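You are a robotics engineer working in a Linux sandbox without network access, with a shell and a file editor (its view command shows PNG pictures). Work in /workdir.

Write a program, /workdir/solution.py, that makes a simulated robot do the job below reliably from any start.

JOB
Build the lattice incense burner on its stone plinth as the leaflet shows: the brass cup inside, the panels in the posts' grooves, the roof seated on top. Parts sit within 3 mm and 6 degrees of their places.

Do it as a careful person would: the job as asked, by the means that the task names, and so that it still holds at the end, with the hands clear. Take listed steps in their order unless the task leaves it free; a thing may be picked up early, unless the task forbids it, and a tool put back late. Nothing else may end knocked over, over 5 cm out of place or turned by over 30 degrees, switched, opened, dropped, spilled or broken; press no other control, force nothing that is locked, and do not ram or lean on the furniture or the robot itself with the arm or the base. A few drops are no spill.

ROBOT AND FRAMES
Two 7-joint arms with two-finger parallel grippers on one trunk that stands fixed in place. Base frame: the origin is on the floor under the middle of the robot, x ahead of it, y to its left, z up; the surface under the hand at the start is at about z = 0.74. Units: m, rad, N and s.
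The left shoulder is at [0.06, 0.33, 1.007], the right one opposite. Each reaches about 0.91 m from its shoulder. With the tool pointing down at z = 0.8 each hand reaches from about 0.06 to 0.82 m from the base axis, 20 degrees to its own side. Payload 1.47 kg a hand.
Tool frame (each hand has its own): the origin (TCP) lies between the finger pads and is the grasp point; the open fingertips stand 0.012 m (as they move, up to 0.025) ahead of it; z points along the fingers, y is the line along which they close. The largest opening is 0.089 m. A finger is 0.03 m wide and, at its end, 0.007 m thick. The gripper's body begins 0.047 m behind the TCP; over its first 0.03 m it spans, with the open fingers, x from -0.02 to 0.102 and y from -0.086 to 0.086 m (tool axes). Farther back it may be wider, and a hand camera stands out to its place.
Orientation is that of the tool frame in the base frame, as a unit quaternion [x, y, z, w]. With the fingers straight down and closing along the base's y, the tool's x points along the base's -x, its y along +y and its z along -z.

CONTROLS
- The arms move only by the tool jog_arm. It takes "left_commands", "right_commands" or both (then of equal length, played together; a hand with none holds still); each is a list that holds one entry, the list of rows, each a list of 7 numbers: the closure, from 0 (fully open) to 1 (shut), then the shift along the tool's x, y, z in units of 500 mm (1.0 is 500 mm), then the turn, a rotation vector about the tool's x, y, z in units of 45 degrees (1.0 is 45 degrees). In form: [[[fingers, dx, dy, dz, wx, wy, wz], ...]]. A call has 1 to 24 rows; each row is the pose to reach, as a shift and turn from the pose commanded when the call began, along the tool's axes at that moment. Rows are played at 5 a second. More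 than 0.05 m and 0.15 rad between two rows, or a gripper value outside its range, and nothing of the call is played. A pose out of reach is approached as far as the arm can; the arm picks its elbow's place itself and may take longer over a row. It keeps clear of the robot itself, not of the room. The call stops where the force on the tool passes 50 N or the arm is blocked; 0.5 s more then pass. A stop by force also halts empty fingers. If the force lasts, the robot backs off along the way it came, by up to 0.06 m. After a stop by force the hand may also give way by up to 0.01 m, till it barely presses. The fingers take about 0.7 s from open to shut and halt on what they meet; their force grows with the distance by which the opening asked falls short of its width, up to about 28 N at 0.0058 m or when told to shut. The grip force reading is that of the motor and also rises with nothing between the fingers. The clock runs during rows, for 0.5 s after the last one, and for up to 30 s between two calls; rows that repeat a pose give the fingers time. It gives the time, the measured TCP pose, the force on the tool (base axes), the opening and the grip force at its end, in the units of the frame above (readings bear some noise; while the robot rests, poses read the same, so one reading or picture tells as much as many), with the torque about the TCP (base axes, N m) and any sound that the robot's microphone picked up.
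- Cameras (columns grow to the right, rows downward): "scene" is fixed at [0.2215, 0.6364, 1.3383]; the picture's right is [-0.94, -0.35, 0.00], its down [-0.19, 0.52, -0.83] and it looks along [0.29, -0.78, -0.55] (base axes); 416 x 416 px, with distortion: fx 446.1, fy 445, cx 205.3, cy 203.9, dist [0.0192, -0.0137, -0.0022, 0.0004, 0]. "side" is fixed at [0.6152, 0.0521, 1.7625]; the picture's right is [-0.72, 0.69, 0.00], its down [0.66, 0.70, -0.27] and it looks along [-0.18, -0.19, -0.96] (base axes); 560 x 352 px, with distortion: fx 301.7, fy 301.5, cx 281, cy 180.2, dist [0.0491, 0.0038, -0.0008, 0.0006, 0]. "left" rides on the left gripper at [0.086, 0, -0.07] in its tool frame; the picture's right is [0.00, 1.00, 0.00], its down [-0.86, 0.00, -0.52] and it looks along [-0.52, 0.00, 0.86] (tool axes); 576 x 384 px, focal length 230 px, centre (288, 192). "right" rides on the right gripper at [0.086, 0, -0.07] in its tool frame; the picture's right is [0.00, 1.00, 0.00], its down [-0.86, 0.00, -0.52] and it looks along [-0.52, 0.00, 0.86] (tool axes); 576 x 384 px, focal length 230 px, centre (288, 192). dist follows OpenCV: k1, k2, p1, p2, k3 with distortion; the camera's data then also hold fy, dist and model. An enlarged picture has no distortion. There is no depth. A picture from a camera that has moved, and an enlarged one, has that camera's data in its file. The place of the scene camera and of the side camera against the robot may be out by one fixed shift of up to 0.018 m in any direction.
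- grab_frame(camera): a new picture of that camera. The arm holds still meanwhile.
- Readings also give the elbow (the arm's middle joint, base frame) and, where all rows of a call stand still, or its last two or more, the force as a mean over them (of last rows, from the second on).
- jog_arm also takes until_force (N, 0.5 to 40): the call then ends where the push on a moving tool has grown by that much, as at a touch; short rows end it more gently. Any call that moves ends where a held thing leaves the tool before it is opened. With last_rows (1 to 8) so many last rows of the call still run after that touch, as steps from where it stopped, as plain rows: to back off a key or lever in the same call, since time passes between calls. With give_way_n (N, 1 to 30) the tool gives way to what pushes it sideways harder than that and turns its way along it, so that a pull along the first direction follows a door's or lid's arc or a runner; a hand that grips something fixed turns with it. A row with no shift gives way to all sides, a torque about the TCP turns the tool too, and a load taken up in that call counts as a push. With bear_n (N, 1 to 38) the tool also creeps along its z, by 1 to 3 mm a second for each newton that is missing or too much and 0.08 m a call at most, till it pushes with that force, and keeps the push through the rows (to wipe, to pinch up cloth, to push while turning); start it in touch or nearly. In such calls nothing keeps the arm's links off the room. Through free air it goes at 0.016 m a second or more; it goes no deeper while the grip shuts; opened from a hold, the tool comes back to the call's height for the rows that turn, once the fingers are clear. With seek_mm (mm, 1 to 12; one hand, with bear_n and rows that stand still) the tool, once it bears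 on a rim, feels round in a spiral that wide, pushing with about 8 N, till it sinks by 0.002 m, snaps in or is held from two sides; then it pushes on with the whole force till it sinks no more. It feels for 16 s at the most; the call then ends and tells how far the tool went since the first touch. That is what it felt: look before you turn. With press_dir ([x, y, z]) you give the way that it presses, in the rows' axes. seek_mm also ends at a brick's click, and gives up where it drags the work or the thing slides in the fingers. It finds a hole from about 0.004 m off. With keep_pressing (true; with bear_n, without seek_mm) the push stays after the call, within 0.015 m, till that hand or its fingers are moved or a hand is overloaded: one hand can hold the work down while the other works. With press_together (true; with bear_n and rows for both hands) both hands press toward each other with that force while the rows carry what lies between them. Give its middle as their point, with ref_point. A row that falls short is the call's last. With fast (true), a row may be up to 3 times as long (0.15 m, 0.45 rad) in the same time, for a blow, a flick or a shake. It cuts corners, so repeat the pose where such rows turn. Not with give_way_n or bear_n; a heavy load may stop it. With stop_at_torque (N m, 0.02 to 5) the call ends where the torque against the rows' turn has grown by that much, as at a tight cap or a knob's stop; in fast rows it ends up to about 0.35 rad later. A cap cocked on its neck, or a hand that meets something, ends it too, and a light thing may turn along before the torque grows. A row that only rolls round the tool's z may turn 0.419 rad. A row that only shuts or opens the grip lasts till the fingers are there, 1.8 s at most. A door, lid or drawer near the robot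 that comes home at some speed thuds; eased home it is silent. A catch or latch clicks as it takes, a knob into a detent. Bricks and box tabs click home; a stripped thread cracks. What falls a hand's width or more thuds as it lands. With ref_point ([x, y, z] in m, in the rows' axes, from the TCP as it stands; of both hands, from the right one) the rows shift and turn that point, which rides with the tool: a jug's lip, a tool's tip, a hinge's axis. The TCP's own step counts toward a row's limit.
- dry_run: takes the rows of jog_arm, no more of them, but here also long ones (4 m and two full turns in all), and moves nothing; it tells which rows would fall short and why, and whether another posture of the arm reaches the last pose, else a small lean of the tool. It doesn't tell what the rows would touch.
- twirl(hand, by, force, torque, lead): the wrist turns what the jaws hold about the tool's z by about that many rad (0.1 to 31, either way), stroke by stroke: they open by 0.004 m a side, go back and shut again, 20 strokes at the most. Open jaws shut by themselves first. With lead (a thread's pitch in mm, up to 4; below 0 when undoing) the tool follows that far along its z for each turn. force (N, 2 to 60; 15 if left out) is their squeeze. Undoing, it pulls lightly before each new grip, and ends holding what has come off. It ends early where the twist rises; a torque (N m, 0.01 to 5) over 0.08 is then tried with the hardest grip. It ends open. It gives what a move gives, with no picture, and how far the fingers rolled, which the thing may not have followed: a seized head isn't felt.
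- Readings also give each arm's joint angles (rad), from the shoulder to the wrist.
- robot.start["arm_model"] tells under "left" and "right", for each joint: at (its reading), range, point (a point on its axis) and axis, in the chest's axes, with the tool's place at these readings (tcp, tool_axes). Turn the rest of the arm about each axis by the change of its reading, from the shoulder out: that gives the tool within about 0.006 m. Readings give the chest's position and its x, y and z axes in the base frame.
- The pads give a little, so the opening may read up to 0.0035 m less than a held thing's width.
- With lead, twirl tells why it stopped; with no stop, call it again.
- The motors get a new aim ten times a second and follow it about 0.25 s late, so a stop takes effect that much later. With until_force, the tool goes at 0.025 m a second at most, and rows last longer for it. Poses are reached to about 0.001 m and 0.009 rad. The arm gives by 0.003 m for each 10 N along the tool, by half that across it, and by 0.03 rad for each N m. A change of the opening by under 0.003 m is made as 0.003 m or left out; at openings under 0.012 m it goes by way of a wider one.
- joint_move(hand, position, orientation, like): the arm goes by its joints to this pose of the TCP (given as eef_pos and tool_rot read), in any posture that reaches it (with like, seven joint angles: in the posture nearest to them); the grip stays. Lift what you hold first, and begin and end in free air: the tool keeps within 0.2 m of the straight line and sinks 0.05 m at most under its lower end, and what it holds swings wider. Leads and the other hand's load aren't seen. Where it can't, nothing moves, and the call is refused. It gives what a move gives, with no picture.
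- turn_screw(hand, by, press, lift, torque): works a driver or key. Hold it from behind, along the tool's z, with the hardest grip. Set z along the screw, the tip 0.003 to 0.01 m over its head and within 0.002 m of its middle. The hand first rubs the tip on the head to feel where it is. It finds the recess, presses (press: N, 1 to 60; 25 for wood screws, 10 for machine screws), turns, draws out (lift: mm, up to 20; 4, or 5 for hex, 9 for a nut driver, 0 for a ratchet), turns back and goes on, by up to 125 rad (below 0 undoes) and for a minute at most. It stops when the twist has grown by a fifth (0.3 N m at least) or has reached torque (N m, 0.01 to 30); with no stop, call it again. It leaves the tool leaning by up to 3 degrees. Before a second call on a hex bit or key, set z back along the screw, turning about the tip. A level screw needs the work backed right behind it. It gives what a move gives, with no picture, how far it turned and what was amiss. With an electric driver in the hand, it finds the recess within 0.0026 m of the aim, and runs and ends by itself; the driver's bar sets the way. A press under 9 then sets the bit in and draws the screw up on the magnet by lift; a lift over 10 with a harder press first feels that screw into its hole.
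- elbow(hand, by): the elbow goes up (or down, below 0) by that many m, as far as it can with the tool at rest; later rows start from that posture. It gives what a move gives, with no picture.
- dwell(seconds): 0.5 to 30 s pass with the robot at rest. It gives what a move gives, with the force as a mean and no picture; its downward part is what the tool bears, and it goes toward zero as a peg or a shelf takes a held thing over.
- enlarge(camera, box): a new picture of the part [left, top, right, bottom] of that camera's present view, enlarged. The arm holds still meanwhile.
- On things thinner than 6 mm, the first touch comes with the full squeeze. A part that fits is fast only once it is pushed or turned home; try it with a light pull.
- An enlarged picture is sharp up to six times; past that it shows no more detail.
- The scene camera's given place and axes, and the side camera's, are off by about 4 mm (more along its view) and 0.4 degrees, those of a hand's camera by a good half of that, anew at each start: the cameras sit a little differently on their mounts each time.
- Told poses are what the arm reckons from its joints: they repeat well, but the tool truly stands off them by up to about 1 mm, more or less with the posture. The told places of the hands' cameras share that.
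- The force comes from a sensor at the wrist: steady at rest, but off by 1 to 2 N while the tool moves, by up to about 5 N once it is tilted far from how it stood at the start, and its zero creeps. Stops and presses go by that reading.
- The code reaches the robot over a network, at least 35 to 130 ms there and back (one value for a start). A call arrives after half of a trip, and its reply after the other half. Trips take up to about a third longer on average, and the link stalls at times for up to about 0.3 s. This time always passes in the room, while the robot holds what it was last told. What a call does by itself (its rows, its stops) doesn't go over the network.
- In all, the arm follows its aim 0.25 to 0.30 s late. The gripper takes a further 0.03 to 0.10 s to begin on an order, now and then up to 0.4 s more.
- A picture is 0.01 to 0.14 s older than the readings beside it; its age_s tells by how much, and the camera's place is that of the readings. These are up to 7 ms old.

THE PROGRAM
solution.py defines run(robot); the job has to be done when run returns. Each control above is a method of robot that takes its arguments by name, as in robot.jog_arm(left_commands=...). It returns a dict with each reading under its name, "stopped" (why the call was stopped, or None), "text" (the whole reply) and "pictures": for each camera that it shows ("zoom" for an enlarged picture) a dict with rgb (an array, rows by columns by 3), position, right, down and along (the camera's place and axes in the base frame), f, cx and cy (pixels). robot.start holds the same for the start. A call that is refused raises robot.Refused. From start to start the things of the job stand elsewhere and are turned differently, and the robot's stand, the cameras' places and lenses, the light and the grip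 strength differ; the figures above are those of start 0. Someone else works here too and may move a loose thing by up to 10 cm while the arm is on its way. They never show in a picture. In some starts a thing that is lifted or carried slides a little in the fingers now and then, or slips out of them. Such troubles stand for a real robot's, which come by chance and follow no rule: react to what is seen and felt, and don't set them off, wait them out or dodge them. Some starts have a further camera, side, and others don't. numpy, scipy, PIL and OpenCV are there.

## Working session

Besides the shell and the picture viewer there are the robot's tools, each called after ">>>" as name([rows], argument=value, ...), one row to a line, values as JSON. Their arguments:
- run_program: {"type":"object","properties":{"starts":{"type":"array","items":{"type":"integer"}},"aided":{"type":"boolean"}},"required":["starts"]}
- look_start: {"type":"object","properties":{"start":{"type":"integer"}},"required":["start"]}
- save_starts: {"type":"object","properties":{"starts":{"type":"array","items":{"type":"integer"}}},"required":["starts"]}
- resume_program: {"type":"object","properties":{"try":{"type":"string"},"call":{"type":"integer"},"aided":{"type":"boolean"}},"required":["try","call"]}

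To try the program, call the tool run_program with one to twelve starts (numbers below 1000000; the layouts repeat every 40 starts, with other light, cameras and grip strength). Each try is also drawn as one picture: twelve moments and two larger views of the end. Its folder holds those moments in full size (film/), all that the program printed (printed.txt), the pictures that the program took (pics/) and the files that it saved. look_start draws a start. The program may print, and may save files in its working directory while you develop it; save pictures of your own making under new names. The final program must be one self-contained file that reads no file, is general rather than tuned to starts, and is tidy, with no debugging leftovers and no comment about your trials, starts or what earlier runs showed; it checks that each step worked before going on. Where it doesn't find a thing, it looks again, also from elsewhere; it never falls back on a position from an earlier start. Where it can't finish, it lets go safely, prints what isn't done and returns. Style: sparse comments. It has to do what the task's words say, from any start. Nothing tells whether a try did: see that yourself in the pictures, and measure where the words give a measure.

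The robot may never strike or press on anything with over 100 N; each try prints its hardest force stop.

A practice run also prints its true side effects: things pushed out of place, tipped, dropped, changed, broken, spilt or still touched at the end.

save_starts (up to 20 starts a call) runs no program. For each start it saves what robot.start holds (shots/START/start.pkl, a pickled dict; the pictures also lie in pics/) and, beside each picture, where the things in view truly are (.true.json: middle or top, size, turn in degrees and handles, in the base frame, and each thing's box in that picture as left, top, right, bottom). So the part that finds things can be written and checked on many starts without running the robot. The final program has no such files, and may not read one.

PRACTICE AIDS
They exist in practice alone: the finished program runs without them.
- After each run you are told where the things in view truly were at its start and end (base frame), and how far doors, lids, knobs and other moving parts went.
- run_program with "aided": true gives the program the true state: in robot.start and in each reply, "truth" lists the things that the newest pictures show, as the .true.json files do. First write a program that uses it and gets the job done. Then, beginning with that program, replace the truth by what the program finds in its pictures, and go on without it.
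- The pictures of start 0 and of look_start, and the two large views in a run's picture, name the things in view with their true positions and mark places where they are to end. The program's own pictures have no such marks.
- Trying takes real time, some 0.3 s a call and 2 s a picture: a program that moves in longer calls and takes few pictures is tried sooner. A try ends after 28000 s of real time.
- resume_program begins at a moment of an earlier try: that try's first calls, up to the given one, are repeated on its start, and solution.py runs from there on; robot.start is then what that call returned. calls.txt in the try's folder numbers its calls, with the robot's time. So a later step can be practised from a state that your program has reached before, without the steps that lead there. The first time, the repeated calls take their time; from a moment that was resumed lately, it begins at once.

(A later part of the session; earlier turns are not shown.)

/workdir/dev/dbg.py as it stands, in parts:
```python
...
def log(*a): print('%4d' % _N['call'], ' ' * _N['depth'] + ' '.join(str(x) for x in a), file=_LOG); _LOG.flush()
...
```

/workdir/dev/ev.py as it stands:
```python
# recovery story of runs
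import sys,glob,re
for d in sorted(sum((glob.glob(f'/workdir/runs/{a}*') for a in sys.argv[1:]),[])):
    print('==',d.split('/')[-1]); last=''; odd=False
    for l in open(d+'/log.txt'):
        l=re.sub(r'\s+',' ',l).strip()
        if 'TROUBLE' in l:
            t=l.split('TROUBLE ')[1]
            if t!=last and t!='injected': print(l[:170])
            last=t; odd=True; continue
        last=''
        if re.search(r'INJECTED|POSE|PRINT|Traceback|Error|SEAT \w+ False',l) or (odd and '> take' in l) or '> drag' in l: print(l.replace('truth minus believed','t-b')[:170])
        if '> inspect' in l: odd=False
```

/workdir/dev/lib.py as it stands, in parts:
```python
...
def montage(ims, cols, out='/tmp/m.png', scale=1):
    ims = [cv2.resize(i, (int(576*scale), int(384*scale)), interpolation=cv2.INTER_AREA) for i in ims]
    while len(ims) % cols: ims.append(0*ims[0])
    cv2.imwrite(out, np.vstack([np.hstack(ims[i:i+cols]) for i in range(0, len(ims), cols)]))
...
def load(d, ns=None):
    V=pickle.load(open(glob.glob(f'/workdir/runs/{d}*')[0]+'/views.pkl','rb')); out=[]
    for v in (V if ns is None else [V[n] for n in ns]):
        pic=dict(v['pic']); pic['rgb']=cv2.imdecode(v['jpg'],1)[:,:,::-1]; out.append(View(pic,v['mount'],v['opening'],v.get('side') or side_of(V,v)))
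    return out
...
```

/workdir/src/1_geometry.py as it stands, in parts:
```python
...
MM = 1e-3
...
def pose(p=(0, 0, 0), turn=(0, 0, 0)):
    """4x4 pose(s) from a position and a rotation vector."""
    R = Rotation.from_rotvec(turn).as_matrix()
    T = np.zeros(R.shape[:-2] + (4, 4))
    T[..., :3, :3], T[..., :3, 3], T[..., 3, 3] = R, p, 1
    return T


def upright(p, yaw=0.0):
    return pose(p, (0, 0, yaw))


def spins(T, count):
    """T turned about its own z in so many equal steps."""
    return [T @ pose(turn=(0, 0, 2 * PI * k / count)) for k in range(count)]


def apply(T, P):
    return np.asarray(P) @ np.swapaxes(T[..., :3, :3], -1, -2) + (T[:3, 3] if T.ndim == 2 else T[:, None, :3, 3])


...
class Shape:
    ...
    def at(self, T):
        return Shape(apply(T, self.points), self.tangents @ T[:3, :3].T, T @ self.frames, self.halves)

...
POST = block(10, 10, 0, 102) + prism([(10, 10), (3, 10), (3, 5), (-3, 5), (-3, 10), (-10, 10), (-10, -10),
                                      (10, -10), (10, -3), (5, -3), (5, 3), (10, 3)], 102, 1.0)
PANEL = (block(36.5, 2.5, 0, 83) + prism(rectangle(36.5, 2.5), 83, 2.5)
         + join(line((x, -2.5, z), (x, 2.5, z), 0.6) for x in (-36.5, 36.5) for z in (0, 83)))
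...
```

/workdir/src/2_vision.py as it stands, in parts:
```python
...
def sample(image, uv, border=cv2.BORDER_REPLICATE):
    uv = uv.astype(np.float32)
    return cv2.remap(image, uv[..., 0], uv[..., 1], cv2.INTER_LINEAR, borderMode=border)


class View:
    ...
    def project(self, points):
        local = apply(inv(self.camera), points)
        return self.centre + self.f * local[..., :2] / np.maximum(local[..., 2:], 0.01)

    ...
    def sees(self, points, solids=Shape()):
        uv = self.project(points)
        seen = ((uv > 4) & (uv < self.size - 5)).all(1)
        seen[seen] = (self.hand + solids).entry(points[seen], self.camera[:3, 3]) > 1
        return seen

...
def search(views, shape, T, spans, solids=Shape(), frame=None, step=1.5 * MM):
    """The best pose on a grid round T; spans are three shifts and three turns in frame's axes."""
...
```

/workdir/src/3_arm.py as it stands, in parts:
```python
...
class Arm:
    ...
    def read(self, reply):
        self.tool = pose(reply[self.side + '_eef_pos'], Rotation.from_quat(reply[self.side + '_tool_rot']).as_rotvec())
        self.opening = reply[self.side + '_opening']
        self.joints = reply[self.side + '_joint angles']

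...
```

>>> run_program(starts=[25,27,37,38,39,3], aided=true)

```text
start 25: the program ran to its end; ended at 2083 s after 1256 calls; force stops 0; side effects: none; picture: runs/025_start25/film.png
truly, at the start (base frame, m): brass ash cup middle [0.697, -0.327, 0.752], turned 141.0 degrees; grooved post middle [0.698, 0.377, 0.797], turned -114.0 degrees; grooved post middle [0.671, 0.318, 0.797], turned -24.0 degrees; grooved post middle [0.645, 0.259, 0.797], turned -114.0 degrees; grooved post middle [0.618, 0.2, 0.797], turned 156.0 degrees; lattice panel middle [0.602, -0.067, 0.787], turned -16.0 degrees; lattice panel middle [0.59, -0.11, 0.787], turned -16.0 degrees; lattice panel middle [0.578, -0.152, 0.787], turned -16.0 degrees; lattice panel middle [0.566, -0.194, 0.787], turned -16.0 degrees; stepped roof middle [0.473, 0.169, 0.769], turned 80.0 degrees; panel holder middle [0.584, -0.131, 0.753], turned -106.0 degrees; black thumb nut middle [0.51, 0.66, 0.752], turned -90.0 degrees; brass collar middle [0.51, 0.75, 0.744], turned -90.0 degrees; swivel cover middle [0.6, 0.68, 0.746], turned -87.0 degrees; stone plinth middle [0.64, 0.06, 0.754], turned -90.0 degrees
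truly, at the end (base frame, m): brass ash cup middle [0.641, 0.061, 0.774], turned 165.0 degrees; grooved post middle [0.682, 0.102, 0.801], turned -180.0 degrees; grooved post middle [0.598, 0.018, 0.801], turned 0.0 degrees; grooved post middle [0.598, 0.102, 0.801], turned 0.0 degrees; grooved post middle [0.682, 0.018, 0.801], turned -180.0 degrees; lattice panel middle [0.682, 0.06, 0.809], turned -89.0 degrees; lattice panel middle [0.598, 0.06, 0.809], turned 90.0 degrees; lattice panel middle [0.64, 0.018, 0.809], turned 0.0 degrees; lattice panel middle [0.64, 0.102, 0.809], turned 0.0 degrees; stepped roof middle [0.64, 0.058, 0.875], turned 0.0 degrees; black thumb nut middle [0.51, 0.66, 0.752], turned -90.0 degrees; swivel cover middle [0.6, 0.68, 0.746], turned -87.0 degrees; brass collar middle [0.51, 0.75, 0.744], turned -90.0 degrees; carousel disc middle [0.627, -0.74, 0.765], turned -70.0 degrees; dark tier middle [0.7, 0.68, 0.751], turned -93.0 degrees; bottom tier middle [0.65, 0.88, 0.793], turned -90.0 degrees

start 27: the program ran to its end; ended at 2145 s after 1320 calls; force stops 0; side effects: none; picture: runs/025_start27/film.png
truly, at the start (base frame, m): brass ash cup middle [0.507, 0.127, 0.752], turned -156.0 degrees; grooved post middle [0.682, 0.402, 0.797], turned -68.0 degrees; grooved post middle [0.706, 0.341, 0.797], turned 22.0 degrees; grooved post middle [0.73, 0.281, 0.797], turned -68.0 degrees; grooved post middle [0.754, 0.22, 0.797], turned -158.0 degrees; lattice panel middle [0.569, -0.103, 0.787], turned -1.0 degrees; lattice panel middle [0.568, -0.147, 0.787], turned -1.0 degrees; lattice panel middle [0.568, -0.191, 0.787], turned -1.0 degrees; lattice panel middle [0.567, -0.235, 0.787],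 turned -1.0 degrees; stepped roof middle [0.557, 0.358, 0.769], turned 95.0 degrees; panel holder middle [0.568, -0.169, 0.753], turned -91.0 degrees; stone plinth middle [0.64, 0.06, 0.754], turned -90.0 degrees; black thumb nut middle [0.51, 0.66, 0.752], turned -90.0 degrees; brass collar middle [0.51, 0.75, 0.744], turned -90.0 degrees; leaflet middle [0.856, -0.062, 0.873], turned -94.0 degrees; swivel cover middle [0.6, 0.68, 0.746], turned -87.0 degrees
truly, at the end (base frame, m): brass ash cup middle [0.641, 0.06, 0.774], turned 117.0 degrees; grooved post middle [0.598, 0.018, 0.801], turned 0.0 degrees; grooved post middle [0.682, 0.018, 0.801], turned 90.0 degrees; grooved post middle [0.598, 0.102, 0.801], turned -90.0 degrees; grooved post middle [0.682, 0.102, 0.801], turned 179.0 degrees; lattice panel middle [0.682, 0.06, 0.809], turned 90.0 degrees; lattice panel middle [0.64, 0.102, 0.809], turned -180.0 degrees; lattice panel middle [0.64, 0.018, 0.809], turned 0.0 degrees; lattice panel middle [0.598, 0.06, 0.809], turned -90.0 degrees; stepped roof middle [0.639, 0.06, 0.875], turned 90.0 degrees; carousel disc middle [0.627, -0.74, 0.765], turned -70.0 degrees; dark tier middle [0.7, 0.68, 0.751], turned -93.0 degrees

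start 37: the program ran to its end; ended at 88 s after 54 calls; force stops 0; side effects: none; picture: runs/025_start37/film.png
truly, at the start (base frame, m): brass ash cup middle [0.409, -0.005, 0.752], turned 147.0 degrees; grooved post middle [0.672, 0.278, 0.797], turned -102.0 degrees; grooved post middle [0.658, 0.214, 0.797], turned -12.0 degrees; grooved post middle [0.644, 0.151, 0.797], turned -102.0 degrees; grooved post middle [0.63, 0.087, 0.797], turned 168.0 degrees; lattice panel middle [0.559, -0.258, 0.787], turned 6.0 degrees; lattice panel middle [0.564, -0.301, 0.787], turned 6.0 degrees; lattice panel middle [0.569, -0.345, 0.787], turned 6.0 degrees; lattice panel middle [0.574, -0.389, 0.787], turned 6.0 degrees; stepped roof middle [0.467, 0.188, 0.769], turned -63.0 degrees; brass collar middle [0.46, 0.65, 0.744], turned -90.0 degrees; black thumb nut middle [0.46, 0.56, 0.752], turned -90.0 degrees; swivel cover middle [0.55, 0.58, 0.746], turned -87.0 degrees; dark tier middle [0.65, 0.58, 0.751], turned -93.0 degrees; bottom tier middle [0.6, 0.78, 0.793], turned -90.0 degrees; panel holder middle [0.566, -0.323, 0.753], turned -84.0 degrees
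truly, at the end (base frame, m): brass ash cup middle [0.409, -0.005, 0.752], turned 152.0 degrees; grooved post middle [0.672, 0.278, 0.797], turned -102.0 degrees; grooved post middle [0.658, 0.214, 0.797], turned -12.0 degrees; grooved post middle [0.644, 0.151, 0.797], turned -102.0 degrees; grooved post middle [0.63, 0.087, 0.797], turned 168.0 degrees; lattice panel middle [0.559, -0.258, 0.787], turned 6.0 degrees; lattice panel middle [0.564, -0.301, 0.787], turned 6.0 degrees; lattice panel middle [0.569, -0.345, 0.787], turned 6.0 degrees; lattice panel middle [0.574, -0.389, 0.787], turned 6.0 degrees; stepped roof middle [0.467, 0.188, 0.769], turned -63.0 degrees; black thumb nut middle [0.46, 0.56, 0.752], turned -90.0 degrees; brass collar middle [0.46, 0.65, 0.744], turned -90.0 degrees; panel holder middle [0.566, -0.323, 0.753], turned -84.0 degrees; swivel cover middle [0.55, 0.58, 0.746], turned -87.0 degrees; dark tier middle [0.65, 0.58, 0.751], turned -93.0 degrees; bottom tier middle [0.6, 0.78, 0.793], turned -90.0 degrees

start 38: the program ran to its end; ended at 1290 s after 799 calls; force stops 0; side effects: none; picture: runs/025_start38/film.png
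truly, at the start (base frame, m): brass ash cup middle [0.374, -0.032, 0.752], turned 68.0 degrees; grooved post middle [0.563, 0.326, 0.797], turned -71.0 degrees; grooved post middle [0.584, 0.265, 0.797], turned 19.0 degrees; grooved post middle [0.606, 0.203, 0.797], turned -71.0 degrees; grooved post middle [0.627, 0.142, 0.797], turned -161.0 degrees; lattice panel middle [0.522, -0.19, 0.787], turned 11.0 degrees; lattice panel middle [0.531, -0.233, 0.787], turned 11.0 degrees; lattice panel middle [0.539, -0.277, 0.787], turned 11.0 degrees; lattice panel middle [0.548, -0.32, 0.787], turned 11.0 degrees; stepped roof middle [0.413, 0.218, 0.769], turned -147.0 degrees; panel holder middle [0.535, -0.255, 0.753], turned -79.0 degrees; post holder middle [0.595, 0.234, 0.75], turned -71.0 degrees; stone plinth middle [0.54, -0.04, 0.754], turned -90.0 degrees
truly, at the end (base frame, m): brass ash cup middle [0.541, -0.039, 0.774], turned 84.0 degrees; grooved post middle [0.582, 0.002, 0.801], turned -180.0 degrees; grooved post middle [0.498, -0.082, 0.801], turned 2.0 degrees; grooved post middle [0.498, 0.002, 0.801], turned -90.0 degrees; grooved post middle [0.582, -0.082, 0.801], turned 88.0 degrees; lattice panel middle [0.523, -0.19, 0.787], turned 11.0 degrees; lattice panel middle [0.582, -0.039, 0.809], turned 90.0 degrees; lattice panel middle [0.539, -0.277, 0.787], turned 11.0 degrees; lattice panel middle [0.537, -0.126, 0.761], turned 10.0 degrees; stepped roof middle [0.413, 0.218, 0.769], turned -147.0 degrees; swivel cover middle [0.5, 0.58, 0.746], turned -87.0 degrees; black thumb nut middle [0.41, 0.56, 0.752], turned -90.0 degrees; brass collar middle [0.41, 0.65, 0.744], turned -90.0 degrees; dark tier middle [0.6, 0.58, 0.751],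 turned -93.0 degrees; carousel disc middle [0.527, -0.84, 0.765], turned -70.0 degrees

start 39: the program ran to its end; ended at 278 s after 173 calls; force stops 0; side effects: none; picture: runs/025_start39/film.png
truly, at the start (base frame, m): brass ash cup middle [0.526, 0.042, 0.752], turned -100.0 degrees; grooved post middle [0.679, 0.399, 0.797], turned -84.0 degrees; grooved post middle [0.686, 0.334, 0.797], turned 6.0 degrees; grooved post middle [0.693, 0.269, 0.797], turned -84.0 degrees; grooved post middle [0.7, 0.205, 0.797], turned -174.0 degrees; lattice panel middle [0.639, -0.119, 0.787], turned -24.0 degrees; lattice panel middle [0.621, -0.159, 0.787], turned -24.0 degrees; lattice panel middle [0.602, -0.2, 0.787], turned -24.0 degrees; lattice panel middle [0.584, -0.24, 0.787], turned -24.0 degrees; stepped roof middle [0.549, 0.402, 0.769], turned 149.0 degrees; post holder middle [0.69, 0.302, 0.75], turned -84.0 degrees; panel holder middle [0.612, -0.18, 0.753], turned -114.0 degrees; stone plinth middle [0.64, 0.06, 0.754], turned -90.0 degrees; leaflet middle [0.868, 0.173, 0.873], turned -85.0 degrees; black thumb nut middle [0.51, 0.66, 0.752], turned -90.0 degrees
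truly, at the end (base frame, m): brass ash cup middle [0.641, 0.06, 0.774], turned -91.0 degrees; grooved post middle [0.722, 0.227, 0.77], turned 6.0 degrees; grooved post middle [0.686, 0.334, 0.797], turned 6.0 degrees; grooved post middle [0.693, 0.269, 0.797], turned -84.0 degrees; grooved post middle [0.701, 0.205, 0.797], turned -175.0 degrees; lattice panel middle [0.639, -0.119, 0.787], turned -24.0 degrees; lattice panel middle [0.621, -0.159, 0.787], turned -24.0 degrees; lattice panel middle [0.602, -0.2, 0.787], turned -24.0 degrees; lattice panel middle [0.584, -0.24, 0.787], turned -24.0 degrees; stepped roof middle [0.549, 0.402, 0.769], turned 149.0 degrees; black thumb nut middle [0.51, 0.66, 0.752], turned -90.0 degrees; swivel cover middle [0.6, 0.68, 0.746], turned -87.0 degrees; brass collar middle [0.51, 0.75, 0.744], turned -90.0 degrees; carousel disc middle [0.627, -0.74, 0.765], turned -70.0 degrees; dark tier middle [0.7, 0.68, 0.751], turned -93.0 degrees; bottom tier middle [0.65, 0.88, 0.793], turned -90.0 degrees

start 3: the program ran to its end; ended at 1966 s after 1191 calls; force stops 0; side effects: none; picture: runs/025_start3/film.png
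truly, at the start (base frame, m): brass ash cup middle [0.355, -0.237, 0.752], turned -143.0 degrees; grooved post middle [0.615, 0.333, 0.797], turned -90.0 degrees; grooved post middle [0.614, 0.268, 0.797], turned 0.0 degrees; grooved post middle [0.614, 0.203, 0.797], turned -90.0 degrees; grooved post middle [0.613, 0.138, 0.797], turned 180.0 degrees; lattice panel middle [0.559, -0.163, 0.787], turned 24.0 degrees; lattice panel middle [0.577, -0.204, 0.787], turned 24.0 degrees; lattice panel middle [0.595, -0.244, 0.787], turned 24.0 degrees; lattice panel middle [0.613, -0.284, 0.787], turned 24.0 degrees; stepped roof middle [0.42, 0.138, 0.769], turned -139.0 degrees; swivel cover middle [0.5, 0.58, 0.746], turned -87.0 degrees; brass collar middle [0.41, 0.65, 0.744], turned -90.0 degrees; black thumb nut middle [0.41, 0.56, 0.752], turned -90.0 degrees; dark tier middle [0.6, 0.58, 0.751], turned -93.0 degrees; bottom tier middle [0.55, 0.78, 0.793], turned -90.0 degrees; panel holder middle [0.586, -0.224, 0.753], turned -66.0 degrees
truly, at the end (base frame, m): brass ash cup middle [0.541, -0.04, 0.774], turned -116.0 degrees; grooved post middle [0.582, 0.002, 0.801], turned -180.0 degrees; grooved post middle [0.498, -0.082, 0.801], turned 0.0 degrees; grooved post middle [0.498, 0.002, 0.801], turned -90.0 degrees; grooved post middle [0.582, -0.082, 0.801], turned 88.0 degrees; lattice panel middle [0.582, -0.04, 0.809], turned -90.0 degrees; lattice panel middle [0.498, -0.04, 0.809], turned -91.0 degrees; lattice panel middle [0.54, 0.002, 0.809], turned 0.0 degrees; lattice panel middle [0.54, -0.082, 0.809], turned -179.0 degrees; stepped roof middle [0.54, -0.04, 0.874], turned 180.0 degrees; swivel cover middle [0.5, 0.58, 0.746], turned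 -87.0 degrees; black thumb nut middle [0.41, 0.56, 0.752], turned -90.0 degrees; brass collar middle [0.41, 0.65, 0.744], turned -90.0 degrees; dark tier middle [0.6, 0.58, 0.751], turned -93.0 degrees; bottom tier middle [0.55, 0.78, 0.793], turned -90.0 degrees; carousel disc middle [0.527, -0.84, 0.765], turned -70.0 degrees
```

```bash
cd /workdir; python dev/ev.py 025 | sed -e 's/ slope / s /; s/stretch /r /; s/twist /w /' | grep -v "> take .* cost 0.0\|INJECTED" | cut -c1-150; tail -25 runs/025_start37/log.txt | cut -c1-200
```

```text
== 025_start25
84 POSE cup [24, 25, 26, 27, 28] (687.8 -237.7 740.4|-8.8 0.3) q 0.91 filled 0.85 t-b [-0.73 -0.28 0.12] yaw 155 tilt 0 3s
175 POSE post [54, 55, 56, 57, 58] (629.3 320.4 767.9|-152.0 89.6) q 0.68 filled 0.61 t-b [-0.3 0.73 1.74] yaw -134 tilt 90 5s
178 > drag push left [-43.3 25. 0. ] from (739.7 233.2 794.4|-30.0 174.3) cost 0.59 4s
200 POSE post [60, 61, 62, 63, 64] (685.0 266.7 768.9|-131.1 90.4) q 0.70 filled 0.59 t-b [0.43 0.74 1.41] yaw -131 tilt 90 4s
201 > take left post (685.0 266.7 768.6|-131.1 90.0) tilt 0.87 s -0.00 w -0.73 r 0.364 cost 0.5 -> (469.4 374.4 740.0|-60.0 0.0) tilt -0.70
231 POSE post [67, 68, 69, 70] (470.0 374.6 738.6|-61.8 0.3) q 0.72 filled 0.89 t-b [-0.06 1.13 1.44] yaw -60 tilt 0 4s
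318 POSE post [95, 96, 97, 98, 99] (687.3 217.6 747.6|89.3 72.7) q 0.76 filled 0.95 t-b [-0.3 1.27 1.17] yaw 170 tilt 107 5s
321 > take left post (687.3 217.6 750.0|89.3 72.7) tilt -0.27 s -0.05 w -1.48 r 0.560 cost 0.5 -> (429.4 -105.6 740.0|90.0 0.0) tilt 1.00
351 POSE post [103, 104, 105, 106] (429.3 -105.7 740.1|90.7 0.2) q 0.82 filled 0.92 t-b [-0.37 -0.47 -0.1 ] yaw 180 tilt 180 4s
439 POSE post [131, 132, 133, 134, 135] (578.2 214.3 749.2|-176.7 90.1) q 0.74 filled 0.91 t-b [0.24 0.15 0.96] yaw 180 tilt 90 4s
442 > take left post (578.2 214.3 750.0|-176.7 90.0) tilt 0.87 s -0.00 w -1.10 r 0.374 cost 0.5 -> (429.4 374.4 740.0|0.0 0.0) tilt -0.70
471 POSE post [139, 140, 141, 142] (430.3 374.5 739.0|-2.6 0.0) q 0.72 filled 0.85 t-b [-0.26 0.46 1. ] yaw 0 tilt 0 4s
558 POSE post [167, 168, 169, 170, 171] (623.5 168.7 777.0|-42.7 89.9) q 0.69 filled 0.80 t-b [0.39 0.09 0.9 ] yaw -59 tilt 90 4s
561 > take left post (601.7 69.1 777.1|-12.4 90.0) tilt -0.67 s 0.00 w 1.64 r 0.520 cost 0.5 -> (429.4 -105.6 740.0|180.0 0.0) tilt 0.90
591 POSE post [175, 176, 177, 178] (429.6 -104.8 740.2|-179.1 0.2) q 0.80 filled 0.91 t-b [-0.38 -0.18 -0.18] yaw -90 tilt 180 3s
604 ! TROUBLE the left arm stopped in row 5 (left hand): the held thing left the tool; the commanded pose is now the measured one
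640 POSE post [187, 188, 189, 190, 191] (456.9 -71.1 842.0|-74.2 179.8) q 0.83 filled 0.93 t-b [-0.07 -0.97 0. ] yaw -75 tilt 180 4s
730 POSE panel [217, 218, 219, 220, 221] (733.5 -123.8 776.4|148.4 90.1) q 0.85 filled 0.91 t-b [ 0.3 -0.84 -0.29] yaw 40 tilt 90 4s
735 > take right panel (733.5 -123.8 776.5|148.4 90.0) tilt 0.17 s -0.00 w -1.23 r 0.600 cost 3.0 -> (465.3 -4.9 776.5|1.1 90.0) tilt 0.17
766 POSE panel [225, 226, 227, 228, 229] (465.6 -5.1 776.3|82.1 90.2) q 0.83 filled 0.88 t-b [ 0.3 -0.15 -0.21] yaw 116 tilt 90 4s
768 > take left panel (465.6 -5.1 776.5|82.1 90.0) tilt 1.02 s -0.00 w 1.38 r 0.439 cost 1.0 -> (681.6 59.6 767.3|-89.9 0.0) tilt -0.55
855 POSE panel [254, 255, 256, 257, 258] (636.9 -16.6 740.2|-176.5 17.6) q 0.77 filled 0.66 t-b [-0.1 -0.92 0.27] yaw 4 tilt 18 4s
949 POSE panel [284, 285, 286, 287, 288] (572.0 -122.8 766.4|176.3 0.3) q 0.86 filled 0.62 t-b [ 0.22 -0.18 -0.93] yaw -4 tilt 0 4s
953 > take left panel (571.8 -122.8 766.4|176.3 0.0) tilt 0.05 s -0.00 w 0.66 r 0.604 cost 1.0 -> (639.8 101.4 767.2|-180.0 0.0) tilt 0.05
1043 POSE panel [314, 315, 316, 317, 318] (593.4 -167.0 768.6|0.5 89.9) q 0.86 filled 0.72 t-b [-0.04 -0.5 -0.69] yaw 0 tilt 90 4s
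1048 > take right panel (592.7 -84.0 768.7|0.5 90.0) tilt -0.67 s -0.00 w -1.88 r 0.460 cost 2.3 -> (597.7 59.4 767.8|90.1 0.0) tilt 0.90
1131 POSE roof [344, 345, 346, 347] (504.7 186.3 787.1|37.0 141.8) q 0.82 filled 0.92 t-b [-0.25 0.82 1.09] yaw 127 tilt 142 4s
1135 > take right roof (504.7 186.3 793.8|37.0 141.8) tilt -0.01 s 0.79 w 1.34 r 0.390 cost 0.5 -> (429.4 -332.8 776.0|90.0 35.5) tilt 0.00
1165 POSE roof [351, 352, 353, 354] (429.0 -331.7 740.1|-91.4 0.3) q 0.77 filled 0.90 t-b [ 0.12 -0.29 -0.58] yaw -1 tilt 0 4s
1176 ! TROUBLE the right arm stopped in row 5 (right hand): the held thing left the tool; the commanded pose is now the measured one
1210 POSE roof [363, 364, 365, 366] (428.5 -333.9 739.7|-0.9 0.3) q 0.80 filled 0.90 t-b [-0.41 -1.08 -0.17] yaw -1 tilt 0 4s
== 025_start27
84 POSE cup [24, 25, 26, 27, 28] (536.1 115.8 760.7|-102.0 90.3) q 0.60 filled 0.91 t-b [ 0.67 1.54 -0.62] yaw -102 tilt 90 3s
88 > take right cup (558.6 111.1 759.0|-12.0 90.0) tilt -0.57 s 0.00 w 2.17 r 0.511 cost 0.5 -> (518.8 62.2 740.0|-150.0 0.0) tilt 1.00
121 POSE cup [32, 33, 34, 35, 36] (518.5 60.7 739.0|-132.3 1.8) q 0.80 filled 0.89 t-b [-0.19 2.12 1.49] yaw 115 tilt 0 3s
207 POSE post [61, 62, 63, 64, 65] (726.2 200.6 749.1|-72.3 90.1) q 0.61 filled 0.97 t-b [0.42 0.9 1.01] yaw -73 tilt 90 4s
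210 > take left post (726.2 200.6 750.0|-72.3 90.0) tilt 0.87 s 0.00 w 0.58 r 0.395 cost 0.5 -> (518.8 192.2 740.0|-150.0 0.0) tilt -0.70
239 POSE post [69, 70, 71, 72] (518.7 189.7 739.8|-150.5 0.6) q 0.56 filled 0.90 t-b [-0.03 1.81 0.24] yaw -150 tilt 0 4s
326 POSE post [97, 98, 99, 100, 101] (700.9 276.3 748.8|92.2 89.9) q 0.69 filled 0.91 t-b [0.29 0.94 1.05] yaw -113 tilt 90 4s
329 > take left post (700.9 276.3 750.0|92.2 90.0) tilt 0.87 s 0.00 w 0.30 r 0.365 cost 0.5 -> (518.8 192.2 740.0|-60.0 0.0) tilt -0.70
360 POSE post [105, 106, 107, 108, 109] (519.4 190.7 739.1|-60.6 0.5) q 0.71 filled 0.91 t-b [-0.37 1.9 0.9 ] yaw -60 tilt 0 4s
451 POSE post [134, 135, 136, 137, 138] (712.6 237.8 748.7|-68.2 89.7) q 0.63 filled 0.93 t-b [0.11 1.34 1.03] yaw -28 tilt 90 4s
454 > take left post (665.1 147.5 750.0|-27.8 90.0) tilt -0.47 s 0.00 w 1.29 r 0.611 cost 0.5 -> (658.8 272.2 740.0|-90.0 0.0) tilt 1.10
485 POSE post [142, 143, 144, 145, 146] (657.6 270.6 739.9|-90.6 0.6) q 0.68 filled 0.88 t-b [-0.01 1.02 0.1 ] yaw -90 tilt 0 4s
571 POSE post [171, 172, 173, 174, 175] (604.1 54.8 767.3|-7.6 0.5) q 0.66 filled 0.87 t-b [-0.14 1.78 0.66] yaw -7 tilt 0 4s
666 POSE panel [201, 202, 203, 204, 205] (621.2 38.2 796.3|-103.3 59.5) q 0.67 filled 0.46 t-b [ 0.3 1.19 -0.33] yaw -103 tilt 59 4s
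670 > take right panel (621.2 38.2 796.3|-103.3 59.5) tilt 0.50 s -0.58 w 0.17 r 0.523 cost 3.0 -> (498.1 -53.8 776.5|-148.9 90.0) tilt -0.17
695 POSE panel [209, 210] (497.0 -52.7 775.0|-49.7 89.9) q 0.84 filled 0.98 t-b [ 0.13 -0.19 0.92] yaw -30 tilt 90 2s
696 ! TROUBLE the right arm fell short
730 POSE panel [217, 218, 219, 220, 221] (497.0 -53.0 776.6|143.3 90.0) q 0.83 filled 0.98 t-b [ 0.1 0.19 -0.64] yaw -30 tilt 90 4s
734 > take left panel (538.8 18.6 776.5|143.3 90.0) tilt 1.02 s -0.00 w 1.77 r 0.592 cost 1.0 -> (681.3 58.9 768.0|-89.9 0.0) tilt -0.55
821 POSE panel [247, 248, 249, 250, 251] (581.1 -158.4 766.4|-1.2 7.9) q 0.79 filled 0.39 t-b [-0.04 -0.24 -0.46] yaw -1 tilt 8 4s
834 ! TROUBLE the panel was not gripped
869 POSE panel [261, 262, 263, 264, 265] (580.7 -161.5 766.0|-1.1 6.5) q 0.78 filled 0.38 t-b [-0.75 -0.17 -0.23] yaw -1 tilt 7 4s
882 ! TROUBLE the panel was not gripped
917 POSE panel [275, 276, 277, 278, 279] (580.8 -163.3 765.9|-1.3 4.5) q 0.76 filled 0.53 t-b [-0.69 0.07 -0.26] yaw -1 tilt 5 4s
922 > take right panel (580.8 -163.3 765.9|-1.3 4.5) tilt 0.42 s 0.00 w 1.26 r 0.448 cost 2.2 -> (639.4 16.4 767.4|0.3 0.0) tilt 0.50
1005 POSE panel [305, 306, 307, 308, 309] (481.5 -36.1 742.1|45.8 68.3) q 0.87 filled 0.88 t-b [-0.14 0. -0.51] yaw -134 tilt 68 4s
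1015 > take left panel (481.5 -36.1 742.5|45.8 68.3) tilt -0.09 s -0.00 w -0.05 r 0.562 cost 2.5 -> (597.3 58.9 768.0|90.2 0.0) tilt 1.10
1099 POSE panel [335, 336, 337, 338, 339] (532.3 5.2 757.0|-143.1 89.9) q 0.88 filled 0.73 t-b [-0.17 0.02 -0.1 ] yaw 37 tilt 90 4s
1103 > take left panel (582.1 -61.2 756.9|-143.1 90.1) tilt 0.37 s -0.40 w -0.30 r 0.412 cost 2.2 -> (674.8 191.4 742.5|-120.0 90.0) tilt 0.37
1132 POSE panel [343, 344, 345, 346, 347] (674.7 190.2 741.1|-119.6 90.2) q 0.68 filled 0.84 t-b [0.4 1.31 0.99] yaw 60 tilt 90 4s
1133 > take left panel (674.7 190.2 742.5|-119.6 90.0) tilt 0.87 s 0.00 w -0.33 r 0.352 cost 2.2 -> (639.2 100.4 767.4|0.1 0.0) tilt -0.70
1144 ! TROUBLE the left arm fell short
1187 POSE panel [356, 357, 358, 359, 360] (654.6 202.6 742.7|103.9 90.1) q 0.70 filled 0.86 t-b [-0.35 1.42 -0.59] yaw 104 tilt 90 4s
1190 > take left panel (654.6 202.6 742.5|103.9 90.0) tilt 0.87 s 0.00 w 0.52 r 0.344 cost 2.2 -> (639.3 100.8 767.4|-179.9 0.0) tilt -0.70
1275 POSE roof [386, 387, 388, 389, 390] (585.8 256.4 739.3|-176.2 0.8) q 0.70 filled 0.87 t-b [0.29 1.21 0.2 ] yaw 94 tilt 0 5s
== 025_start3
83 POSE cup [24, 25, 26, 27, 28] (500.2 -83.7 767.9|-65.1 0.1) q 0.88 filled 0.88 t-b [-0.17 -0.26 0.61] yaw -115 tilt 0 3s
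175 POSE post [54, 55, 56, 57, 58] (607.9 303.3 769.6|28.3 90.2) q 0.78 filled 0.29 t-b [0.53 0.85 0.57] yaw 80 tilt 90 4s
180 > take left post (607.9 303.3 769.4|28.3 90.0) tilt -0.67 s -0.00 w 1.51 r 0.502 cost 0.5 -> (360.5 -212.9 740.0|120.0 0.0) tilt 0.90
210 POSE post [62, 63, 64, 65] (359.6 -212.6 739.7|119.9 0.3) q 0.86 filled 0.91 t-b [ 0.23 -0.57 0.31] yaw 120 tilt 0 4s
297 POSE post [90, 91, 92, 93, 94] (583.3 -53.5 767.7|105.4 0.3) q 0.81 filled 0.86 t-b [ 0.53 -0.36 0.26] yaw 105 tilt 0 4s
342 ! TROUBLE the post is not where it was
378 POSE post [119, 120, 121, 122, 123] (613.6 269.6 748.0|-1.4 18.5) q 0.79 filled 0.50 t-b [0.58 0.63 0.63] yaw 0 tilt 19 4s
393 ! TROUBLE the left arm stopped in row 5 (left hand): the held thing left the tool; the commanded pose is now the measured one
430 POSE post [133, 134, 135, 136, 137] (614.3 275.1 755.2|92.2 50.3) q 0.62 filled 0.24 t-b [0.39 1.08 0.21] yaw -2 tilt 51 4s
435 > take left post (614.3 275.1 755.2|92.2 50.3) tilt -0.08 s -0.05 w -1.43 r 0.475 cost 0.5 -> (360.5 -212.9 740.0|120.0 0.0) tilt 0.80
439 > take left post (614.5 276.1 754.9|-2.0 50.0) tilt -0.07 s -0.05 w -1.44 r 0.475 cost 0.5 -> (360.5 -212.9 740.0|30.0 0.0) tilt 0.80
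444 ! TROUBLE the post is not where it was
480 POSE post [148, 149, 150, 151, 152] (614.1 275.1 755.0|-1.3 50.4) q 0.70 filled 0.22 t-b [0.64 1.09 0.47] yaw -2 tilt 51 4s
485 > take left post (614.1 275.1 755.0|-1.3 50.4) tilt 0.02 s -0.06 w -1.43 r 0.470 cost 0.5 -> (360.5 -212.9 740.0|30.0 0.0) tilt 0.90
514 POSE post [156, 157, 158, 159] (360.3 -210.9 739.6|30.6 0.1) q 0.85 filled 0.90 t-b [ 0.65 -0.12 0.36] yaw 30 tilt 0 4s
556 ! TROUBLE the post is not where it was
592 POSE post [183, 184, 185, 186, 187] (612.9 205.6 749.1|-92.3 21.2) q 0.70 filled 0.32 t-b [ 0.24 -0.2 1.39] yaw -90 tilt 21 4s
686 POSE panel [213, 214, 215, 216, 217] (690.5 -63.4 740.0|-90.8 30.4) q 0.75 filled 0.45 t-b [-0.49 -1.26 1.2 ] yaw 89 tilt 150 4s
689 > take right panel (690.5 -63.4 741.3|-90.8 30.4) tilt 0.27 s -0.00 w -0.40 r 0.570 cost 2.3 -> (581.5 -39.0 768.1|-89.8 0.0) tilt 0.80
698 ! TROUBLE the right arm stopped in row 5 (right hand): the held thing left the tool; the commanded pose is now the measured one
734 POSE panel [227, 228, 229, 230, 231] (610.3 -36.2 742.7|89.4 90.6) q 0.86 filled 0.78 t-b [ 0.23 -0.44 -0.29] yaw 89 tilt 90 4s
738 > take left panel (693.3 -37.0 742.5|89.5 90.0) tilt -0.00 s -0.00 w 0.56 r 0.606 cost 2.2 -> (381.2 -88.8 742.5|30.0 90.0) tilt 0.00
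767 POSE panel [235, 236, 237, 238] (340.1 -17.3 742.1|30.3 90.1) q 0.87 filled 0.54 t-b [-0.06 -0.84 -0.01] yaw 30 tilt 90 3s
768 > take right panel (382.0 -89.0 742.5|30.3 90.0) tilt -0.57 s -0.00 w 1.29 r 0.398 cost 2.3 -> (581.4 -39.0 768.1|-89.8 0.0) tilt 1.00
852 POSE panel [263, 264, 265, 266, 267] (545.1 -381.1 752.0|-2.2 82.7) q 0.87 filled 0.75 t-b [-0.15 -1.05 -0.33] yaw -2 tilt 83 4s
855 > take right panel (545.3 -298.8 762.9|-2.2 97.3) tilt -0.70 s -0.27 w -1.52 r 0.394 cost 2.3 -> (539.8 -81.1 768.0|-179.9 0.0) tilt 1.00
940 POSE panel [293, 294, 295, 296, 297] (518.6 -107.9 769.7|-154.9 90.5) q 0.83 filled 0.62 t-b [ 0.76 -0.56 0.68] yaw 25 tilt 89 4s
943 > take right panel (518.6 -107.9 769.3|-154.9 90.0) tilt -0.00 s -0.00 w -1.47 r 0.437 cost 2.2 -> (339.7 -88.8 742.5|-30.0 90.0) tilt 0.00
971 POSE panel [301, 302, 303, 304] (339.9 -88.3 742.0|-30.1 90.0) q 0.84 filled 0.39 t-b [ 0.33 -0.6 -0.01] yaw 150 tilt 90 3s
973 > take left panel (381.5 -16.5 742.5|-30.1 90.0) tilt -0.57 s 0.00 w -1.14 r 0.496 cost 2.3 -> (497.6 -39.3 767.3|90.2 0.0) tilt 1.00
1059 POSE panel [329, 330, 331, 332, 333] (573.2 -93.3 767.7|-4.5 0.2) q 0.79 filled 0.17 t-b [ 0.72 -0.5 -0.24] yaw -4 tilt 0 4s
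1062 > take right panel (573.3 -93.5 767.7|-4.5 0.0) tilt 0.50 s -0.00 w 1.09 r 0.439 cost 2.3 -> (539.8 3.3 768.1|0.0 0.0) tilt 0.50
1145 POSE roof [359, 360, 361, 362] (465.8 67.4 753.8|23.5 13.9) q 0.77 filled 0.87 t-b [0.11 0.13 1.55] yaw -157 tilt 14 4s
== 025_start37
47 ! TROUBLE the right arm stopped in row 3 (right hand): the held thing left the tool; the commanded pose is now the measured one
54 Traceback (most recent call last):
Traceback (most recent call last):
ValueError: matmul: Input operand 1 does not have enough dimensions (has 0, gufunc core with signature (n?,k),(k,m?)->(n?,m?) requires 1)
== 025_start38
83 POSE cup [24, 25, 26, 27, 28] (441.0 -42.8 739.6|86.6 0.4) q 0.90 filled 0.85 t-b [-0.93 0.77 0.94] yaw 73 tilt 0 3s
92 ! TROUBLE the fingers did not get round the cup
126 POSE cup [37, 38, 39, 40] (427.2 15.5 762.4|61.5 178.2) q 0.86 filled 0.86 t-b [-0.33 0.84 1.14] yaw 73 tilt 0 3s
231 POSE post [74, 75, 76, 77, 78] (575.9 107.3 738.8|-145.9 0.2) q 0.76 filled 0.88 t-b [0.15 0.53 1.2 ] yaw -145 tilt 0 5s
320 POSE post [104, 105, 106, 107, 108] (659.6 -153.4 749.0|-8.0 89.5) q 0.80 filled 0.96 t-b [-0.7 -0.07 0.52] yaw -25 tilt 90 4s
323 > take right post (673.8 -52.4 750.0|80.4 90.0) tilt 0.87 s 0.00 w 1.12 r 0.506 cost 0.5 -> (358.1 -320.9 740.0|150.0 0.0) tilt -0.70
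354 POSE post [112, 113, 114, 115] (359.0 -321.4 739.3|150.6 0.2) q 0.82 filled 0.92 t-b [-0.97 0.19 0.69] yaw 150 tilt 0 4s
440 POSE post [140, 141, 142, 143] (463.9 -24.6 749.5|158.7 90.1) q 0.81 filled 0.97 t-b [-0.4 -0.11 0.67] yaw -50 tilt 90 3s
444 > take left post (463.9 -24.6 750.0|158.7 90.0) tilt -0.67 s -0.00 w -1.61 r 0.472 cost 0.5 -> (398.1 -170.9 740.0|120.0 0.0) tilt 0.90
474 POSE post [147, 148, 149, 150] (399.1 -171.2 739.4|119.5 0.1) q 0.81 filled 0.90 t-b [-1.05 0.13 0.63] yaw 120 tilt 0 3s
561 POSE post [175, 176, 177, 178, 179] (574.9 148.6 840.7|43.8 179.7) q 0.74 filled 0.84 t-b [-0.05 0.56 1.28] yaw -46 tilt 0 4s
655 POSE panel [205, 206, 207, 208, 209] (567.1 -54.2 767.5|82.6 3.7) q 0.80 filled 0.30 t-b [-0.74 0.4 1.11] yaw 83 tilt 4 4s
658 > take right panel (567.1 -54.2 767.5|82.6 3.7) tilt 0.05 s -0.06 w 0.92 r 0.533 cost 2.2 -> (583.2 -40.1 767.8|90.0 0.0) tilt 0.05
667 ! TROUBLE the right arm stopped in row 4 (right hand): the held thing left the tool; the commanded pose is now the measured one
703 POSE panel [219, 220, 221, 222, 223] (569.5 -45.5 767.7|82.4 2.9) q 0.84 filled 0.26 t-b [-0.49 -0.09 0.8 ] yaw 83 tilt 3 4s
791 POSE panel [249, 250, 251, 252, 253] (545.3 -163.1 743.5|9.7 66.1) q 0.77 filled 0.49 t-b [-0.7 -0.07 0.73] yaw 10 tilt 66 4s
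793 PRINT Not finished: the panel can not be gripped where it lies. Not in place: roof, panel, panel, panel.
== 025_start39
42 ! TROUBLE the cup is not where it was
78 POSE cup [24, 25, 26, 27, 28] (503.9 104.0 739.2|63.7 0.3) q 0.90 filled 0.85 t-b [0.13 0.95 1.34] yaw -100 tilt 0 3s
165 POSE post [54, 55, 56, 57, 58] (676.9 241.4 786.4|5.0 110.0) q 0.75 filled 0.57 t-b [-0. 1.76 1.05] yaw 6 tilt 110 4s
167 PRINT Not finished: the post can not be gripped where it lies. Not in place: roof, post, post, post, post, panel, panel, panel, panel.
                ~^^^^^^^^^^^^^^^
  File "solution.py", line 1049, in park
    self.go(arm, arm.rest, OPEN)
    ~~~~~~~^^^^^^^^^^^^^^^^^^^^^
  File "solution.py", line 1039, in go
    if norm(b - a) > 1e-4 and arm.move(b, 0.04 if self.held is None else 0.03, 8 if guarded else None):
                              ~~~~~~~~^^^^^^^^^^^^^^^^^^^^^^^^^^^^^^^^^^^^^^^^^^^^^^^^^^^^^^^^^^^^^^^^
  File "solution.py", line 626, in move
    stopped = self.play(poses + poses[-1:])
  File "solution.py", line 1464, in dropping
    log('INJECTED DROP', name, '%.2f' % f, _p(arm.tool @ self.held)); raise Trouble('injected')
                                              ~~~~~~~~~^~~~~~~~~~~
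ValueError: matmul: Input operand 1 does not have enough dimensions (has 0, gufunc core with signature (n?,k),(k,m?)->(n?,m?) requires 1)

  54 end cup (409.8 -5.1 740.1|-0.0 0.2) False tries 1
  54 end roof (466.6 188.1 740.0|26.9 0.0) False tries 0
  54 end post (630.6 86.6 746.0|167.6 0.0) False tries 0
  54 end post (644.6 150.3 746.0|-102.5 0.0) False tries 0
  54 end post (658.6 213.7 746.0|-12.0 0.0) False tries 0
  54 end post (672.4 277.1 746.0|-102.3 0.0) False tries 0
  54 end panel (574.3 -389.2 746.0|-173.5 0.0) False tries 0
  54 end panel (569.3 -345.5 746.0|-173.5 0.0) False tries 0
  54 end panel (564.3 -301.7 746.0|-173.5 0.0) False tries 0
  54 end panel (559.4 -258.0 746.0|-173.5 0.0) False tries 0
  54 cpu 11
```

```bash
cd /workdir; python - <<'E'
exec(open('/workdir/dev/lib.py').read())
V=pickle.load(open('runs/025_start25/views.pkl','rb')); W=pickle.load(open('runs/025_start27/views.pkl','rb'))
ims=[cv2.imdecode(X[n]['jpg'],1) for X,n in ((V,136),(V,137),(V,101),(V,173),(W,66),(W,67),(W,102),(W,103),(W,139))]
montage(ims,3,scale=.85)
E
```

```text
(no output)
```

View /tmp/m.png

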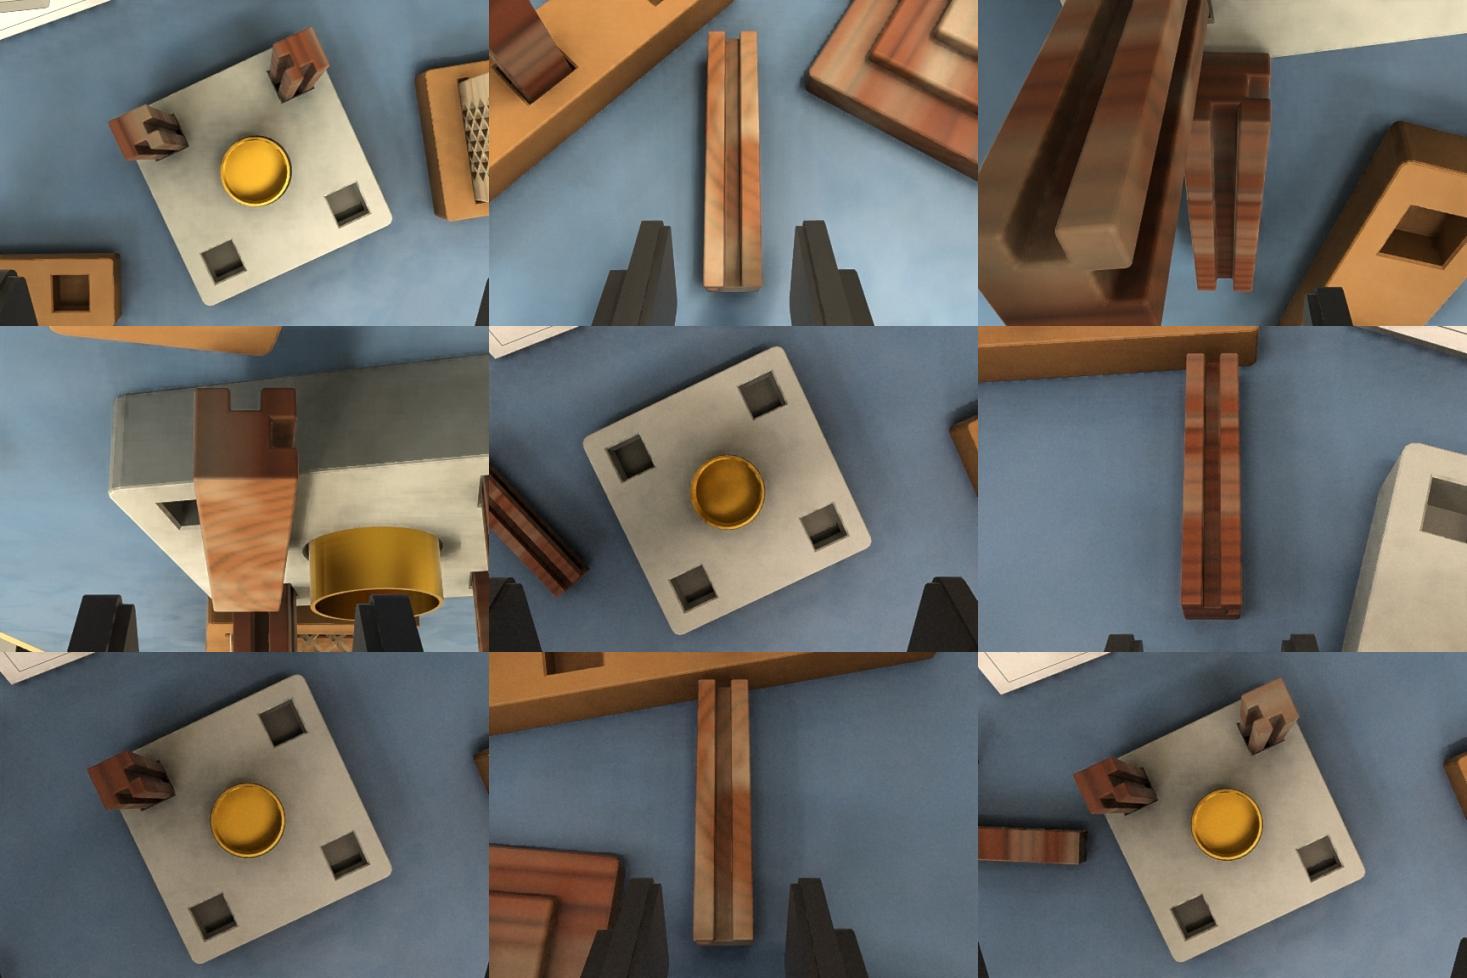

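```bash
cd /workdir; cat > dev/g1.py <<'E'
exec(open('/workdir/dev/lib.py').read())
# unwrap faces of located parts
def located(d,name):
    out=[]
    for l in open(glob.glob(f'/workdir/runs/{d}*')[0]+'/log.txt'):
        m=re.search(r'fit (locate|measure_held) %s pic \[(.*?)\] q (\S+) \((\S+) (\S+) (\S+)\|(\S+) (\S+)\)'%name,l)
        if m and float(m[8])<1: out.append((m[2],float(m[3]),upright(np.array([float(m[k]) for k in (4,5,6)])*MM,np.radians(float(m[7])))))
    best={}
    for n,q,T in out:
        if q>best.get(n,(0.5,))[0]: best[n]=(q,T)
    return [(int(k),T) for n,(q,T) in best.items() for k in n.split(',')]
def unwrap(v,shape,T,h,hy,H):
    tiles=[]
    for k,S in enumerate(spins(pose(),4)):
        a,b=(h,hy) if k%2==0 else (hy,h)
        if b<3: continue
        u,z=np.meshgrid(np.arange(-b,b,.5),np.arange(H,0,-.5)); P=apply(T@S,np.c_[np.full(u.size,a),u.ravel(),z.ravel()]*MM)
        im=sample(v.image,v.project(P).reshape(*u.shape,2))*v.sees(P,shape.at(T)).reshape(*u.shape,1)
        tiles+= [im,np.full((len(im),2,3),255)]
    return np.hstack(tiles)
if __name__=='__main__':
    d=sys.argv[1]; rows=[]
    for name,sh,dims,n in (('POST',POST,(10,10,102),9),('PANEL',PANEL,(36.5,2.5,83),5)):
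        L=located(d,name); V=load(d,[n_ for n_,_ in L]); ims=[unwrap(v,sh,T,*dims) for v,(_,T) in zip(V,L)]
        ims=[i for i in ims if (i.sum(2)>0).mean()>.2][:n*2]
        for r in (ims[:n],ims[n:]):
            if r: im=np.hstack(r); rows.append(np.pad(im,((0,4),(0,1560-im.shape[1]),(0,0))))
    cv2.imwrite('/tmp/m.png',np.clip(np.vstack(rows)[:,:,::-1]*1.4,0,255))
E
python dev/g1.py 024_start28
```

```text
[ WARN:0@4.722] global loadsave.cpp:1063 imwrite_ Unsupported depth image for selected encoder is fallbacked to CV_8U.
```

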